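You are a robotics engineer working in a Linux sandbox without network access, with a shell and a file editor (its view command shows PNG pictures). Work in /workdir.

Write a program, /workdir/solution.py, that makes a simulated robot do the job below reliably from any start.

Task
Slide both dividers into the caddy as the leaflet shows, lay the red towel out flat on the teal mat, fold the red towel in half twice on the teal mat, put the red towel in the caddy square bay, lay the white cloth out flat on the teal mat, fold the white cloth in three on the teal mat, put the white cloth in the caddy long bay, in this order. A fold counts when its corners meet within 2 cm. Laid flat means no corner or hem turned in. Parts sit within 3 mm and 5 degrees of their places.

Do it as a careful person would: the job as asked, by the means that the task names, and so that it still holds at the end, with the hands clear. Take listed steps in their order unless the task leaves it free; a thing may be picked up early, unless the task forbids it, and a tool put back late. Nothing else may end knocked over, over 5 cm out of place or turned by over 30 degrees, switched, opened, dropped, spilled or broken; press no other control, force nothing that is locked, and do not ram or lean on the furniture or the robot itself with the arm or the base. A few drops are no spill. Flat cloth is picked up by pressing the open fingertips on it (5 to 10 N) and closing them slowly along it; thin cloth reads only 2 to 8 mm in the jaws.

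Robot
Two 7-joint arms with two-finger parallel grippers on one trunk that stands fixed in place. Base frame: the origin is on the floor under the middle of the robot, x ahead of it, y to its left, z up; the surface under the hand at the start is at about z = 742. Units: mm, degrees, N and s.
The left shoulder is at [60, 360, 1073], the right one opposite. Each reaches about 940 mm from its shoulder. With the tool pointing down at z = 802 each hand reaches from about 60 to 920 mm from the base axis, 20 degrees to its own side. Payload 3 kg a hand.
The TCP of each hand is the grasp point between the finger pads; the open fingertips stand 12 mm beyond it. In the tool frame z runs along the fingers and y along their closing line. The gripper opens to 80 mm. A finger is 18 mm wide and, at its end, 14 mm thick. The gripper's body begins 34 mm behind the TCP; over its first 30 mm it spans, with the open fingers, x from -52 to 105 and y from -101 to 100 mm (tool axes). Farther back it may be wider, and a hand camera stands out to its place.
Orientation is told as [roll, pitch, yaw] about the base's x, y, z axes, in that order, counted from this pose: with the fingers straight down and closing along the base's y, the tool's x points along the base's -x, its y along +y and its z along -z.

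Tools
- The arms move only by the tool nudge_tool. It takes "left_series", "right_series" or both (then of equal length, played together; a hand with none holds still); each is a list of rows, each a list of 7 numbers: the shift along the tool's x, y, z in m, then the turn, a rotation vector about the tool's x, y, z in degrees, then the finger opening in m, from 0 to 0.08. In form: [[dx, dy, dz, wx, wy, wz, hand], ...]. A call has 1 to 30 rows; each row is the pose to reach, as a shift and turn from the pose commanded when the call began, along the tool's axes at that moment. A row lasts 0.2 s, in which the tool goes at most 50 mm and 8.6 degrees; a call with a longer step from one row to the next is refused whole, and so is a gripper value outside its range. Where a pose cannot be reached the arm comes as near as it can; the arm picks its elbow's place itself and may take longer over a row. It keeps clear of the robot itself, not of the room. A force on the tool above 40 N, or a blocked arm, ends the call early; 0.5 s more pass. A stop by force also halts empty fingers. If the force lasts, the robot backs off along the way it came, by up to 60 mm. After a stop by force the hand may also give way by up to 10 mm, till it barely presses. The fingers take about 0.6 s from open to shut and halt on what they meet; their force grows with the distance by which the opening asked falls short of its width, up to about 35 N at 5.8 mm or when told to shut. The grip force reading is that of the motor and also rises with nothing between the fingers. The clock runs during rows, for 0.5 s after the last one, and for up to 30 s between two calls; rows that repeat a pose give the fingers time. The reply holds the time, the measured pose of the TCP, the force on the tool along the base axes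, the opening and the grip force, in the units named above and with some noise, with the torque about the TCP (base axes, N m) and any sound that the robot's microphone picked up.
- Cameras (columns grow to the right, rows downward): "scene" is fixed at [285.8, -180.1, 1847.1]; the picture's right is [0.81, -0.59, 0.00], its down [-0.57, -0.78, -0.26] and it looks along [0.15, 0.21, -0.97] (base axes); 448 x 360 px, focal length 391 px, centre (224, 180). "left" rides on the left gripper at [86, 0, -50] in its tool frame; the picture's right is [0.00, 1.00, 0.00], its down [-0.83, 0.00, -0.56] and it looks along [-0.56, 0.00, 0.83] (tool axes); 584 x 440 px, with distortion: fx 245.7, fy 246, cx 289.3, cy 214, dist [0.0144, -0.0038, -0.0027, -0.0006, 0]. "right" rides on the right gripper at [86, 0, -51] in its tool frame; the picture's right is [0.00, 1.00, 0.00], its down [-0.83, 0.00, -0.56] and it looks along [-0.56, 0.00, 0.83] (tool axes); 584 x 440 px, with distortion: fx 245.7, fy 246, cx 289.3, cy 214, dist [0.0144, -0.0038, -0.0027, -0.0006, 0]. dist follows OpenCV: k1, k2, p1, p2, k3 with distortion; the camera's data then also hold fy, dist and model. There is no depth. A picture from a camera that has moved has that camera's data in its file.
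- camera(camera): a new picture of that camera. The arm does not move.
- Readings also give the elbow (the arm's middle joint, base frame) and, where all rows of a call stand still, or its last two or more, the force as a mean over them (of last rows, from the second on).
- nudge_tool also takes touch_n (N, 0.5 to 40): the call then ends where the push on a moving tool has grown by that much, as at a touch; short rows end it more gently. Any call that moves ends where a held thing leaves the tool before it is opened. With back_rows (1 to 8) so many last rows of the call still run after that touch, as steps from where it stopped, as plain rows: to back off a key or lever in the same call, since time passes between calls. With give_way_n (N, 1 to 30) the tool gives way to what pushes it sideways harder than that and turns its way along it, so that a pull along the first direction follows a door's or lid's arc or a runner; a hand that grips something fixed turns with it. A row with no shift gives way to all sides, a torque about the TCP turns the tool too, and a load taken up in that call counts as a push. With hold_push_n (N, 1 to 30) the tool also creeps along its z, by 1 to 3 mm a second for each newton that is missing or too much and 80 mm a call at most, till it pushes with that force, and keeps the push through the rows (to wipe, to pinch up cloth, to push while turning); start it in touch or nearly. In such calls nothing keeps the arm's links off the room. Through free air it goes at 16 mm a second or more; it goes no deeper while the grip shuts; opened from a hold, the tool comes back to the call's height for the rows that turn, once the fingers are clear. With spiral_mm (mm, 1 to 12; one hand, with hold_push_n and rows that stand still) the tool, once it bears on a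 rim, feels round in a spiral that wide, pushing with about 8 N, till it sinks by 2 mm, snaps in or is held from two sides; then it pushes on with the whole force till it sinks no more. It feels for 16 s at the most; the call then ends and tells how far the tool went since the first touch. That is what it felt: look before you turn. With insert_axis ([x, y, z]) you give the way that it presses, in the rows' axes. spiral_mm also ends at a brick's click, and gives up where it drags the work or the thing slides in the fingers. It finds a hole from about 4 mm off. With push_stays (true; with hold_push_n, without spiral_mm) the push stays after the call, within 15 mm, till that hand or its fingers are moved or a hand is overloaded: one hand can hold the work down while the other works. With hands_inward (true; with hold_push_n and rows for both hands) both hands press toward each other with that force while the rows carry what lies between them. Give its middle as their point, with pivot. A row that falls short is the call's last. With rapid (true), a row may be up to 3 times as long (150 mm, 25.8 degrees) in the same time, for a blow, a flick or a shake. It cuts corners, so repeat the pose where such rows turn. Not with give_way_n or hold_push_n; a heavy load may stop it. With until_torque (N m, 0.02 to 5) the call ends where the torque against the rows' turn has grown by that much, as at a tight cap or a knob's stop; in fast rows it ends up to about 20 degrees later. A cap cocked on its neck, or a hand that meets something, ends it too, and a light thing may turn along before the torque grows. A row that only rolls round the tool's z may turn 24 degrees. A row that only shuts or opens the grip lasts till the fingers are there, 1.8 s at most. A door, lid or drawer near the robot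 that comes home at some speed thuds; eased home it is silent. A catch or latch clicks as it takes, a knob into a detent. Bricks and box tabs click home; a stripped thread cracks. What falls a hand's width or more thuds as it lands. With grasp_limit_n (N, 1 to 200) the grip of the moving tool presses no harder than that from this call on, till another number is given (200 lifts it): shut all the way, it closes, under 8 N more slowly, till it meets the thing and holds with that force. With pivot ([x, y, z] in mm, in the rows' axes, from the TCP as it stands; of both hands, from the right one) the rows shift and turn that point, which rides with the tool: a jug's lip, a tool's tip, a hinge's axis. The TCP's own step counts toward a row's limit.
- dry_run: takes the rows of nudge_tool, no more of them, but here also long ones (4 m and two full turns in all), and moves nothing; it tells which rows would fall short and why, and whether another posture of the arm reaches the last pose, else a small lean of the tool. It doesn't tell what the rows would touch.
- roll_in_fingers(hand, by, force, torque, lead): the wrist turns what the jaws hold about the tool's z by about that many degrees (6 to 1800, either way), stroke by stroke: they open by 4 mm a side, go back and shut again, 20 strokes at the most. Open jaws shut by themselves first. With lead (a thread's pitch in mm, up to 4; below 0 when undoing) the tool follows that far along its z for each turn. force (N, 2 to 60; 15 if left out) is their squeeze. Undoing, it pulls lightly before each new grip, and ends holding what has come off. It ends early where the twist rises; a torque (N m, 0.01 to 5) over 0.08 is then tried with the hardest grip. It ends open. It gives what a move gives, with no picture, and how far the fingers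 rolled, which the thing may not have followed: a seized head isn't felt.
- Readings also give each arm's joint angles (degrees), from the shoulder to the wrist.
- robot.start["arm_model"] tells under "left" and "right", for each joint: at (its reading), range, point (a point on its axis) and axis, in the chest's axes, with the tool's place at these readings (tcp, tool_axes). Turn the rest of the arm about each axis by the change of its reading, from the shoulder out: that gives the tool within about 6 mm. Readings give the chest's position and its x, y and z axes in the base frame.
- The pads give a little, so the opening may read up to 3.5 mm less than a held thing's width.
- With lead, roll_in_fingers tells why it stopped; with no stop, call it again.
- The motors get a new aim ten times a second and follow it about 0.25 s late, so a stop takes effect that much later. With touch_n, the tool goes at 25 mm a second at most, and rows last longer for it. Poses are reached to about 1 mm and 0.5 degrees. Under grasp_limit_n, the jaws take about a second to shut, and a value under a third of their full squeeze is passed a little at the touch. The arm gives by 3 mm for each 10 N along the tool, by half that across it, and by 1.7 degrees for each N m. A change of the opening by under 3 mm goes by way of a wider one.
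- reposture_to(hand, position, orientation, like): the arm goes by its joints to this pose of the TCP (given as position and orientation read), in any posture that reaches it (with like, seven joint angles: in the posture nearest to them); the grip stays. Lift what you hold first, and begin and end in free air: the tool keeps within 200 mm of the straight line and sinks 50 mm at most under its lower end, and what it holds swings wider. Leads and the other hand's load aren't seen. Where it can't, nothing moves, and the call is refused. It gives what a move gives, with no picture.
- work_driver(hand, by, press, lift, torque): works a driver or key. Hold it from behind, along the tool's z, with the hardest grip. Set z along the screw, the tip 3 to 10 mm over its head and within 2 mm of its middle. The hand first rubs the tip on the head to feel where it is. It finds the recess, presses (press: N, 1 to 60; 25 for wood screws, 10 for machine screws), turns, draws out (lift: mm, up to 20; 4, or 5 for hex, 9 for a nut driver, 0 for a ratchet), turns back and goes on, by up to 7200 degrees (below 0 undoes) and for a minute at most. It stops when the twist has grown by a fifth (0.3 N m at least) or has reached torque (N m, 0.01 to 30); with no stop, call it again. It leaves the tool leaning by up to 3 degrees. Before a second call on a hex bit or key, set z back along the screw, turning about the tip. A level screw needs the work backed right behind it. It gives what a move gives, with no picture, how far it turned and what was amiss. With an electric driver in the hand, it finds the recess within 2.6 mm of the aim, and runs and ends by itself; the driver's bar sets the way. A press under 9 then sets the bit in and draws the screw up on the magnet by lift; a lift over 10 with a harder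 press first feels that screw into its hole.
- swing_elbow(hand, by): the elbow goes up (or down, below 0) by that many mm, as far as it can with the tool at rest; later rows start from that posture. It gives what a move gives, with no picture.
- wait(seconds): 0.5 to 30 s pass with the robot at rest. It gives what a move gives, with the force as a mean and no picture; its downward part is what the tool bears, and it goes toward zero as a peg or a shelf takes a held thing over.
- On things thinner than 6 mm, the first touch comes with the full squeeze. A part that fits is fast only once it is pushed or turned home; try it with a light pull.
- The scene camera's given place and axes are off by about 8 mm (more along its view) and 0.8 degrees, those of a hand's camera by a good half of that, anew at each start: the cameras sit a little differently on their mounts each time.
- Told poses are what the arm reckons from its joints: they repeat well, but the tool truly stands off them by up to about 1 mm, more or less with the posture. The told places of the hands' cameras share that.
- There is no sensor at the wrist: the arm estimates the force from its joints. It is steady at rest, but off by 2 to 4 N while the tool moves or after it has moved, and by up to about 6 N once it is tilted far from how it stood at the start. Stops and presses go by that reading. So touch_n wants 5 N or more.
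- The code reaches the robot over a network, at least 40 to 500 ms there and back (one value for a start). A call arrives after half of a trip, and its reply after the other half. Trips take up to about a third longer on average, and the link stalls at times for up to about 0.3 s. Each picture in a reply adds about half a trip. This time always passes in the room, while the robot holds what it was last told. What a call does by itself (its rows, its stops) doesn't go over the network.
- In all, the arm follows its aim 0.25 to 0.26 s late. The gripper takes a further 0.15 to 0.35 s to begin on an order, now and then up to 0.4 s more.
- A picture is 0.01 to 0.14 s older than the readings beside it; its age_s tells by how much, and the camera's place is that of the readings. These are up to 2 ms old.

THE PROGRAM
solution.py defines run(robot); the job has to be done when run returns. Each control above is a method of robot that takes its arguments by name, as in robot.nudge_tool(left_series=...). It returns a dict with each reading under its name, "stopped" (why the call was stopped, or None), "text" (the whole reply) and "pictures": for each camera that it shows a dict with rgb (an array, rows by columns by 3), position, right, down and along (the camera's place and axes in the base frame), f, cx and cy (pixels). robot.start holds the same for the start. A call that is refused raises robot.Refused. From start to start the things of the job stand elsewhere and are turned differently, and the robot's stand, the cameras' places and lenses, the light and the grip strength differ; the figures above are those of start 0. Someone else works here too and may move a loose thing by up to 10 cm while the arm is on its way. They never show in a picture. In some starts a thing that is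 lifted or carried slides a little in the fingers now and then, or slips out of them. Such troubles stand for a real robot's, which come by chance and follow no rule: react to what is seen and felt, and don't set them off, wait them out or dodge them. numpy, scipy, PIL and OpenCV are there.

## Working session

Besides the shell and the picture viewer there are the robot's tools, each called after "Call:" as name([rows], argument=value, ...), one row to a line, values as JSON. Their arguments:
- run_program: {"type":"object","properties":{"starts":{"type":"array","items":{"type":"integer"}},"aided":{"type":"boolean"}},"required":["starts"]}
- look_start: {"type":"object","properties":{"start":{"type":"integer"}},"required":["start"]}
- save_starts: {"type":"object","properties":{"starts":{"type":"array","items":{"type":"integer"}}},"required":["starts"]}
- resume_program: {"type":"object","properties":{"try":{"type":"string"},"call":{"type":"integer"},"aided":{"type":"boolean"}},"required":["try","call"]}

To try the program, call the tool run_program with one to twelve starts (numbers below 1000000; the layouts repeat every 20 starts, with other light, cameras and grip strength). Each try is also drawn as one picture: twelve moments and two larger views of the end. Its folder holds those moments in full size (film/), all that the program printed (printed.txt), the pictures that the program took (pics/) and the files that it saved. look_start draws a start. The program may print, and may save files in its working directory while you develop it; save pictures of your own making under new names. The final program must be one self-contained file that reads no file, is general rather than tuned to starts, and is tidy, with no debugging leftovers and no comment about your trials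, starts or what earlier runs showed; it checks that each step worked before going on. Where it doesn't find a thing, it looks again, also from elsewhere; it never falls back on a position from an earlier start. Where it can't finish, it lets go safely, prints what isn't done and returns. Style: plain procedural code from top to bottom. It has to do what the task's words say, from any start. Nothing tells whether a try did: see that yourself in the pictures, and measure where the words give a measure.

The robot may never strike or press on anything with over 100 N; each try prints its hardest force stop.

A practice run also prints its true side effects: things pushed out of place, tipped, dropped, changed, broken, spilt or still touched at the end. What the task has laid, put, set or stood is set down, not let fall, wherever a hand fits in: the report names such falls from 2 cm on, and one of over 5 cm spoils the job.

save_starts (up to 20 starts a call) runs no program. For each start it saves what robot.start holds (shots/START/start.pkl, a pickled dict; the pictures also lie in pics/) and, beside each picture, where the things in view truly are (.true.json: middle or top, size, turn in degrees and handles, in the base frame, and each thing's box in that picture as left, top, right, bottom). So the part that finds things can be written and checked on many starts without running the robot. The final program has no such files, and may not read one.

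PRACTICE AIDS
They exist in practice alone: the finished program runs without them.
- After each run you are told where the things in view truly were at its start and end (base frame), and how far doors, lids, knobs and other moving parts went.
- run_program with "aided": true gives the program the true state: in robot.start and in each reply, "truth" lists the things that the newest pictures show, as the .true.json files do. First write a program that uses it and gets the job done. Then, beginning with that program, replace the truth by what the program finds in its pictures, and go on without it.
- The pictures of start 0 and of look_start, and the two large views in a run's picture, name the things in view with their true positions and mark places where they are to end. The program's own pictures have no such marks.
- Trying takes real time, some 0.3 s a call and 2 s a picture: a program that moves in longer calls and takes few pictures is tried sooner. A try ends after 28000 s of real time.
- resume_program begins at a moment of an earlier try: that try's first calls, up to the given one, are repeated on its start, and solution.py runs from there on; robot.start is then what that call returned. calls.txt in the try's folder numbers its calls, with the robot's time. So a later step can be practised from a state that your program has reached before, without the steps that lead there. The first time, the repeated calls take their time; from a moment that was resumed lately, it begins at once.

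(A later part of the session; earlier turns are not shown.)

```bash
cd /workdir/dev; cat p20_vision.py p30_survey.py
```

```text
# ---------------------------------------------------------------- seeing

def mounted(view, mount):
    """The view as seen from a camera that sits off its told place by mount (shift, then turn, in its own axes)."""
    place, frame = view["told"]
    return dict(view, place=place + frame @ mount[:3],
                frame=frame @ Rotation.from_rotvec(mount[3:6], degrees=True).as_matrix())


def view_of(picture, hand):
    frame = Rotation.from_matrix(np.column_stack([picture["right"], picture["down"], picture["along"]])).as_matrix()
    lens = np.array([[picture["f"], 0, picture["cx"]], [0, picture.get("fy", picture["f"]), picture["cy"]], [0, 0, 1.0]])
    view = mounted({"rgb": np.asarray(picture["rgb"], np.float32) * STATE["balance"][hand],
                    "told": (np.array(picture["position"], float), frame),
                    "lens": lens, "dist": np.array(picture.get("dist", np.zeros(5)), float),
                    "tcp": position(hand), "tool": axes(hand), "opening": opening(hand)}, STATE["mount"][hand])
    view["free"] = clear_of_hand(view)
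    return view


def look(hand):
    return view_of(STATE["robot"].camera(camera=hand)["pictures"][hand], hand)


def pixels_of(view, points):
    """Where the points show in the picture; points out of sight get a place outside it."""
    local = (np.asarray(points, float) - view["place"]) @ view["frame"]
    depth = np.maximum(local[..., 2], 1e-6)
    x, y = local[..., 0] / depth, local[..., 1] / depth
    excess = np.maximum(np.hypot(x, y) / 1.9, 1.0)
    x, y = x / excess, y / excess
    k1, k2, p1, p2, k3 = view["dist"]
    r2 = x * x + y * y
    swell = 1 + r2 * (k1 + r2 * (k2 + r2 * k3))
    u = view["lens"][0, 0] * (x * swell + 2 * p1 * x * y + p2 * (r2 + 2 * x * x)) + view["lens"][0, 2]
    v = view["lens"][1, 1] * (y * swell + 2 * p2 * x * y + p1 * (r2 + 2 * y * y)) + view["lens"][1, 2]
    return np.stack([u, v], axis=-1)


def rays_of(view, pixels):
    flat = cv2.undistortPoints(np.asarray(pixels, float).reshape(-1, 1, 2), view["lens"], view["dist"]).reshape(-1, 2)
    return np.column_stack([flat, np.ones(len(flat))]) @ view["frame"].T


def on_plane(view, pixels, point, normal=UP):
    """Where the pixels' rays meet the plane through the point."""
    rays = rays_of(view, pixels)
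    return view["place"] + rays * ((np.asarray(point) - view["place"]) @ normal / (rays @ normal))[:, None]


def sample(image, pixels, outside=0.0):
    pixels = np.asarray(pixels, np.float32)
    return cv2.remap(image, pixels[..., 0].copy(), pixels[..., 1].copy(), cv2.INTER_LINEAR,
                     borderMode=cv2.BORDER_CONSTANT, borderValue=(outside,) * 3)


def tints(rgb):
    """Redness and blueness against green, each between -1 and 1 and free of brightness."""
    red, green, blue = np.moveaxis(cv2.GaussianBlur(rgb, (0, 0), 0.8), -1, 0)
    return (red - green) / (red + green + 6), (blue - green) / (blue + green + 6)


def light(view, weights):
    """A mix of the colour channels in linear light, in which blurred edges keep their place."""
    return (128 * (view["rgb"] / 128) ** 2.1) @ np.float32(weights)


def colour_mask(rgb, colour):
    redness, blueness = tints(rgb)
    if colour == "teal":
        return (redness < -0.17) & (blueness > -0.2)
    if colour == "yellow":
        return (blueness < -0.6) & (redness < 0.4)
    if colour == "red":
        return (redness + 0.6 * blueness > 0.13) & (redness > 0.12) & (blueness > -0.45)
    neutral = (redness > -0.12) & (redness < 0.16) & (blueness > -0.15 + 0.2 * np.maximum(redness, 0))
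    return neutral & (rgb.sum(axis=-1) > 12)


def blobs(mask, least):
    """The connected parts of a mask that have at least so many pixels, largest first."""
    count, labels, stats, _ = cv2.connectedComponentsWithStats(mask.astype(np.uint8), connectivity=4)
    order = 1 + np.argsort(-stats[1:, cv2.CC_STAT_AREA])
    return [labels == k for k in order if stats[k, cv2.CC_STAT_AREA] >= least]


def clear_of_hand(view):
    """The part of a hand's picture that its own fingers and body leave free."""
    free = np.ones(view["rgb"].shape[:2], np.uint8)
    half = view["opening"] / 2
    for side in (-1, 1):
        for box in ([(x, y, z) for x in (-14, 14) for y in (half - 4, half + 19) for z in (-14, 16)],
                    [(x, y, z) for x in (-16, 17) for y in (half + 2, half + 33) for z in (-6, -36)]):
            corners = view["tcp"] + np.array(box) * [1, side, 1] @ view["tool"].T
            cv2.fillConvexPoly(free, cv2.convexHull(pixels_of(view, corners).astype(np.int32)), 0)
    body = view["tcp"] + np.array([[24, 0, -29]]) @ view["tool"].T
    free[max(int(pixels_of(view, body)[0, 1]), 0):] = 0
    return free


def plan(view, z, middle, half, grain=1.0):
    """A picture of the plane at height z from straight above: rows run along x, columns along y."""
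    ticks = np.arange(-half, half + grain / 2, grain)
    xs, ys = np.meshgrid(middle[0] + ticks, middle[1] + ticks, indexing="ij")
    pixels = pixels_of(view, np.stack([xs, ys, np.full_like(xs, z)], axis=-1))
    return {"rgb": sample(view["rgb"], pixels), "seen": sample(view["free"].astype(np.float32), pixels) > 0.99,
            "origin": np.asarray(middle[:2], float) - half, "grain": grain}


def outline(chart, mask):
    """The outer border of a mask in a plan, as points in the base frame, counter-clockwise."""
    borders, _ = cv2.findContours(mask.astype(np.uint8), cv2.RETR_EXTERNAL, cv2.CHAIN_APPROX_NONE)
    points = chart["origin"] + max(borders, key=len)[:, 0, ::-1] * chart["grain"]
    return points if cv2.contourArea(points.astype(np.float32), True) > 0 else points[::-1]


def box_round(points):
    """Middle, heading of the longer side, length and width of the least rectangle round the points."""
    middle, (length, width), angle = cv2.minAreaRect(np.asarray(points, np.float32))
    if length < width:
        length, width, angle = width, length, angle + 90
    return np.array(middle, float), wrapped(angle, 0, 180), length, width


def box_corners(middle, angle, length, width, z):
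    along = towards(angle)
    return np.array([at(middle + a * along * length / 2 + b * across(along) * width / 2, z)
                     for a, b in ((-1, -1), (1, -1), (1, 1), (-1, 1))])


def edge_pixels(view, signal, start, end, inward, search, least):
    """Where the signal rises most steeply towards the inside, near the picture of the line from start to end."""
    shares = np.linspace(0.06, 0.94, 40)[:, None]
    points = start + (end - start) * shares
    base = pixels_of(view, points)
    run = pixels_of(view, points + unit(end - start)) - base
    normal = np.column_stack([-run[:, 1], run[:, 0]]) / np.maximum(np.linalg.norm(run, axis=1), 1e-9)[:, None]
    normal *= np.sign(np.sum(normal * (pixels_of(view, points + inward) - base), axis=1))[:, None]
    offsets = np.arange(-search - 2, search + 2.01, 0.25)
    grid = base[:, None] + normal[:, None] * offsets[:, None]
    sideways = normal[:, None, ::-1] * [1, -1]
    profiles = np.mean([sample(signal, grid + k * sideways) for k in (-2, -1, 0, 1, 2)], axis=0)
    slopes = 4 * ndimage.gaussian_filter1d(profiles, 3.0, axis=1, order=1)
    peaks = 1 + np.argmax(slopes[:, 1:-1], axis=1)
    before, top, after = (slopes[np.arange(len(base)), peaks + k] for k in (-1, 0, 1))
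    found = offsets[peaks] + 0.125 * (after - before) / np.maximum(2 * top - before - after, 1e-6)
    free = sample(view["free"].astype(np.float32), grid).min(axis=1) > 0.99
    return (base + normal * found[:, None])[free & (np.abs(found) < search) & (top > least)]


def misses(view, pixels, start, end):
    """How many pixels each of these lies off the picture of the line from start to end."""
    if not len(pixels):
        return np.zeros(0)
    return rays_of(view, pixels) @ unit(np.cross(start - view["place"], end - view["place"])) * view["lens"][0, 0]


# ---------------------------------------------------------------- the bench, the mat and the caddy

def lift_clear(hands):
    """Raise low hands straight up, clear of everything on the bench."""
    clear = STATE["mat"]["z"] + 150
    low = {hand: (at(position(hand), clear),) for hand in hands if position(hand)[2] < clear - 10}
    if low:
        move(low)


def park(*hands):
    """Raise the hands and draw them back to their own sides."""
    lift_clear(hands)
    for hand in hands:
        place = np.array([410.0, 470.0 * SIDE[hand], STATE["mat"]["z"] + 270])
        if np.linalg.norm(position(hand) - place) < 10:
            continue
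        if not holding(hand):
            swing(hand, place, turned(-30 * SIDE[hand]))
        if np.linalg.norm(position(hand) - place) > 10:
            move({hand: (place, turned(-30 * SIDE[hand]))})


def let_go():
    """Set down on the mat whatever the hands hold, and draw them back."""
    for hand in HANDS:
        if holding(hand):
            if not holding(other(hand)):
                park(other(hand))
                over = at(STATE["mat"]["middle"], max(position(hand)[2], STATE["mat"]["z"] + 150))
                move({hand: [(at(position(hand), over[2]),), (over, turned())]})
            lowering = {each: (at(position(each), STATE["mat"]["z"] + TIP + 6),) for each in HANDS if holding(each)}
            move(lowering, step=5.0, touch_n=8)
            set_grip({each: 40.0 for each in lowering}, 2)
    park(*HANDS)


def look_down(hand, xy, height, yaw=0.0):
    """A picture from that high over a point of the bench."""
    place, pose = camera_pose(at(xy, STATE["mat"]["z"] + height), yaw)
    lift_clear([hand])
    if abs(elbow_offset(hand)) > 25:
        swing(hand, place, pose)
    go({hand: (place, pose, 80.0)}, rest=1)
    return look(hand)


def search(finder, what, hands=HANDS):
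    """Look over the bench, from one place after another, until the finder gives something."""
    for x, y, height in ((520, 290, 450), (500, 130, 480), (650, 400, 480), (400, 480, 420)):
        for hand in (hand for hand in hands if not holding(hand)):
            if abs(position(other(hand))[1]) < 380 and y < 250:
                park(other(hand))
            found = finder(look_down(hand, (x, y * SIDE[hand]), height))
            if found is not None:
                return found
    raise Trouble(f"the {what} was not found")


def spot_mat(view):
    chart = plan(view, STATE["mat"]["z"], view["place"], 600, 2.0)
    for part in blobs(colour_mask(chart["rgb"], "teal"), 10000)[:1]:
        middle, angle, length, width = box_round(outline(chart, part))
        if width > 0.75 * MAT_SIZE[1]:
            return {"middle": middle, "angle": angle, "length": length, "width": width, "z": STATE["mat"]["z"]}
    return None


def feel_mat(hand):
    """Find the mat's height by resting the shut fingertips on it."""
    mat = STATE["mat"]
    go({hand: [(at(mat["middle"], mat["z"] + 160), turned(), 0.0), (at(mat["middle"], mat["z"] + TIP + 18),)]}, rest=1)
    if not move({hand: (at(mat["middle"], mat["z"] - 10),)}, step=3.0, touch_n=6):
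        raise Trouble("the mat was not felt")
    play({hand: [(position(hand), axes(hand), 0.0)] * 6}, hold_push_n=6)
    show("felt", [hand])  #D
    mat["z"] = position(hand)[2] - TIP - 0.5
    go({hand: (position(hand) + 100 * UP, None, 80.0)})


def calibrate(hand):
    """Find how the hand's camera truly sits, and the mat's place, from views of the mat's edges."""
    mat = STATE["mat"]
    views = []
    for ahead, height, yaw, pitch in ((0, 350, -75 * SIDE[hand], 24), (0, 350, 75 * SIDE[hand], 24),
                                      (-140, 220, 0, -3), (35, 260, 0, 36)):
        go({hand: camera_pose(at(mat["middle"] + [ahead, 0], mat["z"] + height), yaw, pitch)}, rest=1)
        views.append(look(hand))
    guess = np.array([0, 0, 0, 0, 0, 0, *mat["middle"], mat["angle"], mat["length"], mat["width"], mat["z"]], float)
    for reach in (22, 6, 2.5):
        corners = box_corners(guess[6:8], *guess[8:])
        edges = [(view, k, edge_pixels(mounted(view, guess), light(view, (-1, 1, 0)), corners[k - 1], corners[k],
                                       unit(2 * corners.mean(axis=0) - corners[k - 1] - corners[k]), reach, 3))
                 for view in views for k in range(4)]

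        def errors(values):
            box = box_corners(values[6:8], *values[8:])
            return np.concatenate([misses(mounted(view, values), pixels, box[k - 1], box[k]) for view, k, pixels in edges]
                                  + [values[:3] / 20, values[3:6] / 2, [2 * (values[11] - mat["z"])]])

        guess = least_squares(errors, guess, loss="soft_l1", f_scale=0.3).x
    if np.sum(np.abs(errors(guess)) < 0.5) < 250:
        raise Trouble(f"the {hand} camera could not be set by the mat's edges")
    STATE["mount"][hand] = guess[:6]
    STATE["mat"] = {"middle": guess[6:8], "angle": guess[8], "length": guess[9], "width": guess[10], "z": mat["z"]}
    log("calibrated", hand, guess)  #D
    tint = np.median(views[0]["rgb"][colour_mask(views[0]["rgb"], "teal")], axis=0)
    STATE["balance"][hand] = np.float32(MAT_TINT * tint[1] / tint)


def mat_heading():
    return wrapped(STATE["mat"]["angle"], 0, 90)


def on_mat(ahead, left):
    """A point given from the mat's middle, along its sides."""
    return STATE["mat"]["middle"] + ahead * towards(mat_heading()) + left * across(towards(mat_heading()))


def rim_level():
    return STATE["mat"]["z"] - MAT_THICKNESS + CADDY_HEIGHT


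def spot_caddy(view):
    """The caddy's rough place: a grey square with coloured bench all round it."""
    grain = 4.0
    chart = plan(view, rim_level(), view["place"], 560, grain)
    grey = np.where(chart["seen"], 2.0 * colour_mask(chart["rgb"], "grey") - 1, 0).astype(np.float32)
    ticks = np.arange(-60, 61) * grain
    xs, ys = np.meshgrid(ticks, ticks, indexing="ij")
    best = (0.0, None)
    for angle in range(-45, 45, 3):
        c, s = towards(angle)
        inside = CADDY_SIZE / 2 - np.maximum(np.abs(c * xs + s * ys), np.abs(c * ys - s * xs))
        band, ring = (inside > 0) & (inside < 40), (inside < 0) & (inside > -14)
        score = cv2.filter2D(grey, -1, np.float32(band / band.sum() - ring / ring.sum()), borderType=cv2.BORDER_CONSTANT)
        if score.max() > best[0]:
            cell = np.array(np.unravel_index(np.argmax(score), score.shape))
            best = (score.max(), {"middle": chart["origin"] + cell * grain, "angle": float(angle)})
    return best[1] if best[0] > 1.1 else None


def fit_caddy(view, caddy):
    """The caddy's exact place, from the outline of its rounded rim; None if the picture does not bear it out."""
    signal = -np.abs(light(view, (1, -1, 0))) - np.abs(light(view, (0, 1, -1)))
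    yellow = ndimage.binary_dilation(colour_mask(view["rgb"], "yellow"), iterations=2)
    view = dict(view, free=view["free"] & ~yellow)
    guess = np.array([*caddy["middle"], caddy["angle"], 0.0])

    def sides(values):
        for k in range(4):
            outward = towards(values[2] + 90 * k)
            from_outside = (view["place"][:2] - values[:2]) @ outward > CADDY_SIZE / 2
            z = rim_level() + values[3] - (CADDY_HEIGHT - 2 if from_outside else 2)
            middle = values[:2] + outward * (CADDY_SIZE / 2 - 2)
            yield at(middle - 150 * across(outward), z), at(middle + 150 * across(outward), z), at(outward, 0)

    for reach in (12, 4, 2):
        edges = [edge_pixels(view, signal, start + 2 * outward, end + 2 * outward, -outward, reach, 2.5)
                 for start, end, outward in sides(guess)]

        def errors(values):
            parts = [[values[3] / 2], (values[:3] - guess[:3]) / 100]
            for pixels, (start, end, outward) in zip(edges, sides(values)):
                clear = unit(np.cross(end - start, start - view["place"]))
                clear *= 2 * np.sign(clear @ outward)
                parts.append(misses(view, pixels, start + clear, end + clear))
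            return parts

        guess = least_squares(lambda values: np.concatenate(errors(values)), guess, loss="cauchy", f_scale=0.5).x
    agreeing = [np.sum(np.abs(part) < 0.8) for part in errors(guess)[2:]]
    if sorted(agreeing)[1] < 6 or sum(agreeing) < 40:
        return None
    return {"middle": guess[:2], "angle": guess[2]}


def in_caddy(caddy, along, left):
    """A point given in the caddy's own axes: along the long divider, and towards the short one's side."""
    return caddy["middle"] + along * towards(caddy["angle"]) + left * across(towards(caddy["angle"]))


def ribs_show(view, caddy):
    """How plainly ribs show where the leaflet has the three slots, on walls that are otherwise smooth."""
    wall = CADDY_SIZE / 2 - 8
    shade = np.log(cv2.GaussianBlur(view["rgb"].mean(axis=2), (0, 0), 0.6) + 8)
    total = 0.0
    for slot, run in (((-wall, LONG_SLOT), (0, 1)), ((wall, LONG_SLOT), (0, 1)), ((SHORT_SLOT, wall), (1, 0))):
        grid = [[at(in_caddy(caddy, *(np.array(slot) + k * np.array(run))), rim_level() - depth) for k in range(-14, 15)]
                for depth in range(4, 28, 4)]
        total += np.abs(np.diff(sample(shade, pixels_of(view, grid)), axis=1)).mean()
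    return total


def find_caddy():
    """Find the caddy and which way round it stands."""
    for height in (360, 420):
        caddy = search(spot_caddy, "caddy", ("right", "left"))
        hand = nearer_hand(caddy["middle"])
        hand = other(hand) if holding(hand) else hand
        park(other(hand))
        view = look_down(hand, caddy["middle"], height)
        caddy = fit_caddy(view, spot_caddy(view) or caddy)
        if caddy is not None:
            ways = [dict(caddy, angle=wrapped(caddy["angle"] + turn)) for turn in (0, 90, 180, 270)]
            STATE["caddy"] = max(ways, key=lambda way: ribs_show(view, way))
            return
    raise Trouble("the caddy's rim was not made out")


def survey():
    """Find the mat, set both cameras by it, and find the caddy."""
    STATE["mat"] = search(spot_mat, "teal mat")
    for hand in ("right", "left"):
        park(other(hand))
        if hand == "right":
            feel_mat(hand)
        calibrate(hand)
    park("left")
    find_caddy()
```

View /workdir/start0/pics/000_scene.png

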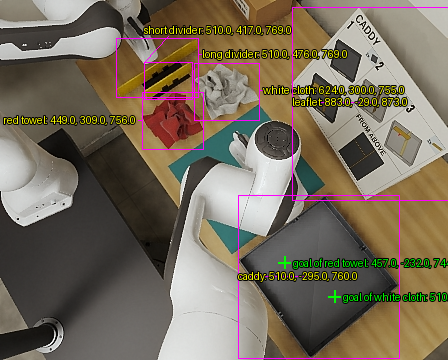

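```bash
cd /workdir; ls runs | tail -30; cat dev/st27_9.py | cut -c1-600; cat dev/e26.py; cat dev/brief.py; cat /tmp/f2.py; cat dev/sheet.py; cat dev/off.py
```

```text
030_start2
030_start3
030_start4
030_start5
030_start6
030_start9
031_start0
031_start10
031_start11
031_start12
031_start14
031_start16
031_start2
031_start3
031_start4
031_start5
031_start6
031_start9
032_start0
032_start10
032_start11
032_start12
032_start14
032_start16
032_start2
032_start3
032_start4
032_start5
032_start6
032_start9
from numpy import array, float32, float64
import numpy as np
_ST={'balance': {'left': array([1.01124  , 1.       , 1.0724043], dtype=float32), 'right': array([1., 1., 1.], dtype=float32)}, 'mount': {'left': array([ 1.38930867, -1.71190848, -2.04600875, -0.20766552, -0.03529408,
       -0.30204569]), 'right': array([0., 0., 0., 0., 0., 0.])}, 'mat': {'middle': array([525.32107078,  39.55205488]), 'angle': np.float64(0.24343136629462434), 'length': np.float64(341.3823138688363), 'width': np.float64(321.27107114223946), 'z': np.float64(742.3)}, 'caddy': {'middle': array([ 510., -295.]), 'angle': 0.0}}
from numpy import array, float32, float64
import numpy as np
_ST={'balance': {'left': array([1.01124  , 1.       , 1.0724043], dtype=float32), 'right': array([1., 1., 1.], dtype=float32)}, 'mount': {'left': array([ 1.38930867, -1.71190848, -2.04600875, -0.20766552, -0.03529408,
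       -0.30204569]), 'right': array([0., 0., 0., 0., 0., 0.])}, 'mat': {'middle': array([525.32107078,  39.55205488]), 'angle': np.float64(0.24343136629462434), 'length': np.float64(341.3823138688363), 'width': np.float64(321.27107114223946), 'z': np.float64(742.3)}, 'caddy': {'middle': array([ 510., -295.]), 'angle': 0.0}}
def run(robot):
    dbegin(robot); STATE.update(_ST); TUNE.update(shots=1,push=8,tilt=10,foldh=20,fall=1,over=0,both=0,stow=1)
    cloth=spot_cloth([look('left')],'red'); dcloth('red',cloth,'F1')
    cloth=see_cloth('red',fold_again(cloth)); dcloth('red',cloth,'F2')
    stow_square(cloth)
    park('left'); look_down('right',bay_middle('red'),300); log('CLOTH',_N[0],'END',bay_middle('red')); tshow('red towel')
# usage: brief.py run : one compact line per event
exec(open('/workdir/dev/off.py').read())
import ast
def corners(l): return np.array(ast.literal_eval(l[l.index('[[',):l.index(']]')+2]),float)
for d in runs(int(sys.argv[1])):
    s=d.split('start')[1]
    if sys.argv[2:] and s not in sys.argv[2:]: continue
    L=[l.strip().split(' ',1)[1].strip() for l in open(d+'/log.txt') if l.startswith('[')]; out=[]; tag=''
    for l in L:
        w=l.split()
        if not w: continue
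        if w[0]=='VAR': out.append('\n  '+l[4:].replace("'","").replace(' ',''))
        elif w[0]=='CLOTH':
            tag=w[2] if w[2] in('F1','F2','END') else ''
            m=re.search(r'\] (\S+) LxW (\S+) (\S+) gap (\S+) area% (\S+)',l)
            if m: ang=float(m[1]); size=f"{float(m[2]):.0f}x{float(m[3]):.0f}g{float(m[4]):.0f}a{float(m[5]):.0f}"
            else: size=''; ang=0.0
        elif '[[' in l and ('red towel' in l or 'white cloth' in l) and w[0]!='hang':
            c=corners(l); op=re.search(r'open (\d+)',l)[1]; red='red' in l
            if not tag: out.append(f"[{size} {op}%]"); prev=c
            elif red:
                D=np.linalg.norm(c[:,None]-c[None],axis=2); D2=np.linalg.norm(c[:,None,:2]-c[None,:,:2],axis=2)
                if tag=='F1':
                    a=towards(wrapped(ang,45,180)); F=np.column_stack([a,across(a)]); o=np.argsort(c[:,:2]@a); pr=[sorted(o[k:k+2],key=lambda i:prev[i,0]) for k in (2,0)]
                    out.append("\n   far-near "+str([((c[f]-c[n])[:2]@F).astype(int).tolist() for n,f in pr]).replace(' ',''))
                if tag=='F1': out.append(f"F1 {size} miss {np.sort((D+np.eye(4)*999).min(1))[[0,3]].round().astype(int)} flat{np.sort((D2+np.eye(4)*999).min(1))[[0,3]].round().astype(int)}")
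                else:
                    a=towards(0); q=np.column_stack([(c-c[c[:,2].argmin()])[:,:2]@np.column_stack([a,across(a)]),c[:,2]-742]).astype(int)
                    out.append(f"\n   {tag} {size} max {D.max():.0f}/{D2.max():.0f} {q.tolist()} top {l.split()[-1]}".replace(', ',','))
            else:
                a=towards(wrapped(ang,0,90) if tag=='F1' else 90); q=lambda i,j:[int(v) for v in (*((c[j]-c[i])[:2]@np.column_stack([a,across(a)])),c[j,2]-c[i,2])]
                out.append(f"\n   {tag} {size} L{q(0,3)} R{q(1,2)} top {l.split()[-1]}".replace(', ',',')+(f" at{c.mean(0)[:2].astype(int)}" if tag=='END' else ''))
        elif w[0] in('LAY','FETCH','DRAW','UNFOLD','SMOOTH'): out.append(w[0])
        elif w[0]=='WALL': out.append('W'+w[1])
        elif w[0]=='GRIPS': out.append('G'+w[-1][:5])
        elif w[0]=='JOLT': out.append('j')
        elif w[0]=='raised': out.append('('+' '.join(w[1:-1])+')')
        elif w[0]=='STOP' and 'changed by as much' not in l: out.append('STOP:'+l[16:80])
        elif w[0] in('TROUBLE','FAILED','DIV','NOT','CHECK'): out.append(l[:80])
    print(s,' '.join(out))
exec(open('/workdir/dev/off.py').read())
ims=[]
for d in runs(int(sys.argv[1])):
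    row=[]
    fs=sorted(glob.glob(d+'/t_*'))
    L=[l.split() for l in open(d+'/log.txt')]
    f2=[f for f in fs if f[-5]=='2'][:2]
    for f in f2:
        im=np.array(pickle.load(open(f,'rb'))['rgb']).astype(np.float32)[100:420,129:449]; im=255*(im/255)**0.7
        im=np.clip(cv2.resize(im,(170,170),interpolation=cv2.INTER_AREA),0,255).astype(np.uint8); cv2.putText(im,d[14:]+' '+f[-6:-4],(2,12),0,0.45,(255,255,0),1); row.append(im)
    for l in L:
      if l[1:2]==['CLOTH'] and l[3] in('F2','END') and len(row)<4 and 'white' not in L[L.index(l)+1]:
        v=loadv(d,int(l[2])); txt=' '.join(l); mid=np.array(eval(txt[txt.index('[',2):txt.index(']',txt.index('[',2))+1]))
        c=plan(v,748,mid,110,1.0); im=np.clip(c['rgb']*1.3,0,255).astype(np.uint8).copy()
        for t in v['truth'].values():
            for p in t.get('own_corners',[]): cv2.circle(im,tuple(int(x) for x in ((np.array(p[:2])-c['origin']))[::-1]),2,(0,255,0))
        row.append(cv2.resize(im[::-1,::-1].copy(),(170,170),interpolation=cv2.INTER_AREA))
    if row: ims+=row+[np.zeros((170,170,3),np.uint8)]*(4-len(row))
tile(ims,8,'v/a.png')
# usage: sheet.py run [starts...] : plan pictures at each CLOTH line, one row per start
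exec(open('/workdir/dev/off.py').read())
n=int(sys.argv[1]); want=[int(a) for a in sys.argv[2:]]; rows=[]; S=int(os.environ.get('S',190)); C=int(os.environ.get('C',8))
for d in runs(n):
    s=int(d.split('start')[1])
    if want and s not in want: continue
    ims=[]; L=[l.split() for l in open(d+'/log.txt')]
    for i,l in enumerate(L):
        if l[1:2]==['CLOTH']:
            v=loadv(d,int(l[2])); txt=' '.join(l); mid=np.array(eval(txt[txt.index('[',2):txt.index(']',txt.index('[',2))+1]))
            c=plan(v,STATE['mat']['z']+2,mid,175,1.0); im=cv2.resize(np.clip(c['rgb']*1.15,0,255).astype(np.uint8),(S,S),interpolation=cv2.INTER_AREA)
            for t in v['truth'].values():
                if 'own_corners' in t:
                    for p in t['own_corners']: cv2.circle(im,tuple(int(x) for x in ((np.array(p[:2])-c['origin'])*S/351)[::-1]),3,(0,255,0))
            act=[m[1] for m in L[i+1:i+4] if m[1] in('LAY','DRAW','LIFT','TAUT','TUG','FETCH')]
            cv2.putText(im,f"{s}:{l[2]} {act[0] if act else ''}",(2,11),0,0.4,(255,255,0),1); ims.append(im)
    if os.environ.get('LAST'): ims=ims[-int(os.environ['LAST']):]
    if not os.environ.get('PACK'):
        while len(ims)%C: ims.append(np.zeros((S,S,3),np.uint8))
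    rows+=ims
tile(rows,C,'v/a.png')
# offline helpers
import glob,pickle,sys,os
os.chdir('/workdir')
for f in sorted(glob.glob('dev/p[0-9][0-9]_*.py')): exec(open(f).read())
STATE.update(balance={h:np.ones(3,np.float32) for h in HANDS}, mount={h:np.zeros(6) for h in HANDS})
np.set_printoptions(precision=2,suppress=True,linewidth=200)
def load(f):
    p=pickle.load(open(f,'rb')); STATE['reading']=p['read']; return view_of(p,p['cam'])
def runs(n): return [d for d in sorted(glob.glob(f'runs/{n:03d}_*'),key=lambda d:int(d.split('start')[1]))]
def tile(ims,cols,out,sc=1):
    ims=[np.clip(i,0,255).astype(np.uint8) for i in ims]
    ims=[cv2.resize(i,None,fx=sc,fy=sc,interpolation=cv2.INTER_AREA if sc<1 else cv2.INTER_CUBIC) if sc!=1 else i for i in ims]
    H=max(i.shape[0] for i in ims);W=max(i.shape[1] for i in ims)
    ims=[cv2.copyMakeBorder(i,0,H-i.shape[0]+2,0,W-i.shape[1]+2,0) for i in ims]
    while len(ims)%cols: ims.append(np.zeros_like(ims[0]))
    cv2.imwrite(out,np.vstack([np.hstack(ims[j:j+cols]) for j in range(0,len(ims),cols)])[:,:,::-1])
def log(*a): print(*[np.round(x, 1).tolist() if isinstance(x, (np.ndarray, float, np.floating)) else x for x in a])
def show(*a): pass
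def tshow(*a): pass
def loadv(d,n):
    p=pickle.load(open(f'{d}/v{n:03d}.pkl','rb')); STATE.update(p['state']); STATE['reading']=p['read']
    v=view_of(p,p['cam']); v['truth']={t['name']:t for t in p['truth'] or []}; v['caller']=p['caller']; return v
def calls(d): return [(int(l.split()[2]),l.split()[3:]) for l in open(d+'/log.txt') if l.split()[1:2]==['look']]
```

```bash
cd /workdir; python3 dev/brief.py 032 0 2 3 | cut -c1-260; sed -n 1,5p runs/032_start2/calls.txt; wc -l runs/032_start2/calls.txt; nproc
```

```text
0 
  red{mode:one,leans:(0,0),rims:(5,0),tip:0,steady:0} [156x154g24a28 31%] LAY (2.8 3.6) W122 [273x185g31a60 64%] LAY (2.0 2.8) [263x254g12a89 97%] SMOOTH [265x263g11a95 100%] (0.0 2.6) FAILED the fingers did not catch the cloth
2 STOP:row 9 (left hand): the force on the tool passed its limit at 40  
  red{mode:one,leans:(0,0),rims:(5,4),tip:-25,steady:1} [156x154g23a28 31%] LAY (2.9 3.2) W125 [264x184g43a59 63%] LAY (2.9 2.9) [262x246g10a90 94%] SMOOTH [266x262g12a96 100%] j j j j j (0.0 2.5) FAILED the fingers did not catch the cloth
3 STOP:row 9 (left hand): the force on the tool passed its limit at 40  
  red{mode:one,leans:(0,0),rims:(5,0),tip:25,steady:1} [157x154g24a28 31%] LAY j (2.5 3.2) W121 [261x190g47a59 62%] LAY j j j j j (2.5 2.5) [272x199g18a72 78%] FETCH (2.2) [232x191g90a44 47%] LAY (2.2) (3.1) [262x260g16a95 99%] j (2.5 2.3) 
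   far-near [[-6,0],[0,4]] F1 269x132g12a48 miss [ 4 14] flat[4 6] (3.6) 
   F2 158x128g37a22 max 95/95 [[0,0,1],[-1,-48,9],[5,-95,8],[-12,-54,1]] top 780.0
1 2.8 s reposture_to
2 5.9 s nudge_tool
3 8.2 s nudge_tool
4 10.1 s nudge_tool
5 11.6 s nudge_tool
100 runs/032_start2/calls.txt
2
```

```bash
cd /workdir; grep -n "CLOTH\|look\|calibrated" runs/032_start0/log.txt | cut -c1-200; tail -22 runs/032_start0/calls.txt; grep -n "open" runs/032_start0/log.txt | tail -1; cat dev/mk.sh dev/ed.py
```

```text
4:[17|16] look 1 left calibrate run
5:[23|22] look 2 left calibrate run
6:[27|27] look 3 left calibrate run
7:[30|31] look 4 left calibrate run
8:[30|31] calibrated left [2.9, -0.4, 7.1, -0.5, 0.2, 0.0, 524.6, 39.7, -0.0, 340.0, 320.0, 740.6]
11:[35|37] look 5 left look_down see_cloth
12:[35|37] CLOTH 5  [447.2, 310.2] -3.4 LxW 156.5 153.5 gap 23.8 area% 28.1
29:[115|232] look 6 left look_down see_cloth
30:[115|233] CLOTH 6  [460.7, 82.7] 82.8 LxW 272.6 184.9 gap 31.0 area% 60.0
42:[173|336] look 7 left look_down see_cloth
43:[173|337] CLOTH 7  [530.1, 58.7] 88.9 LxW 262.6 253.9 gap 12.0 area% 89.3
50:[199|368] look 8 left look_down see_cloth
51:[199|369] CLOTH 8  [505.7, 59.6] -90.0 LxW 265.0 262.9 gap 11.0 area% 95.0
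73 173.0 s camera
74 176.6 s reposture_to
75 179.5 s reposture_to
76 182.3 s nudge_tool
77 184.2 s nudge_tool
78 186.5 s nudge_tool
79 190.3 s nudge_tool
80 192.2 s nudge_tool
81 194.6 s reposture_to
82 198.6 s nudge_tool
83 199.0 s camera
84 202.4 s reposture_to
85 204.8 s reposture_to
86 206.3 s nudge_tool
87 208.2 s nudge_tool
88 210.7 s nudge_tool
89 216.2 s nudge_tool
90 217.2 s nudge_tool
91 219.3 s nudge_tool
92 221.4 s nudge_tool
93 223.0 s nudge_tool
94 225.3 s nudge_tool
52:[199|369]  red towel [[373, 194, 743], [376, -65, 743], [631, -66, 750], [633, 186, 744]] open 100.0 top 750.0
#!/bin/bash
cd /workdir/dev; cat p[0-8][0-9]_*.py dbg.py $@ > ../solution.py; python3 -m py_compile ../solution.py; date
class Ed:
    def __init__(s,f): s.f='/workdir/dev/'+f; s.s=open(s.f).read()
    def sub(s,a,b):
        assert s.s.count(a)==1,(s.s.count(a),a); s.s=s.s.replace(a,b)
    def span(s,a,b,new):
        assert s.s.count(a)==1,(s.s.count(a),a); i=s.s.index(a); j=s.s.index(b,i) if b else len(s.s); s.s=s.s[:i]+new+s.s[j:]
    def save(s): open(s.f,'w').write(s.s)
```

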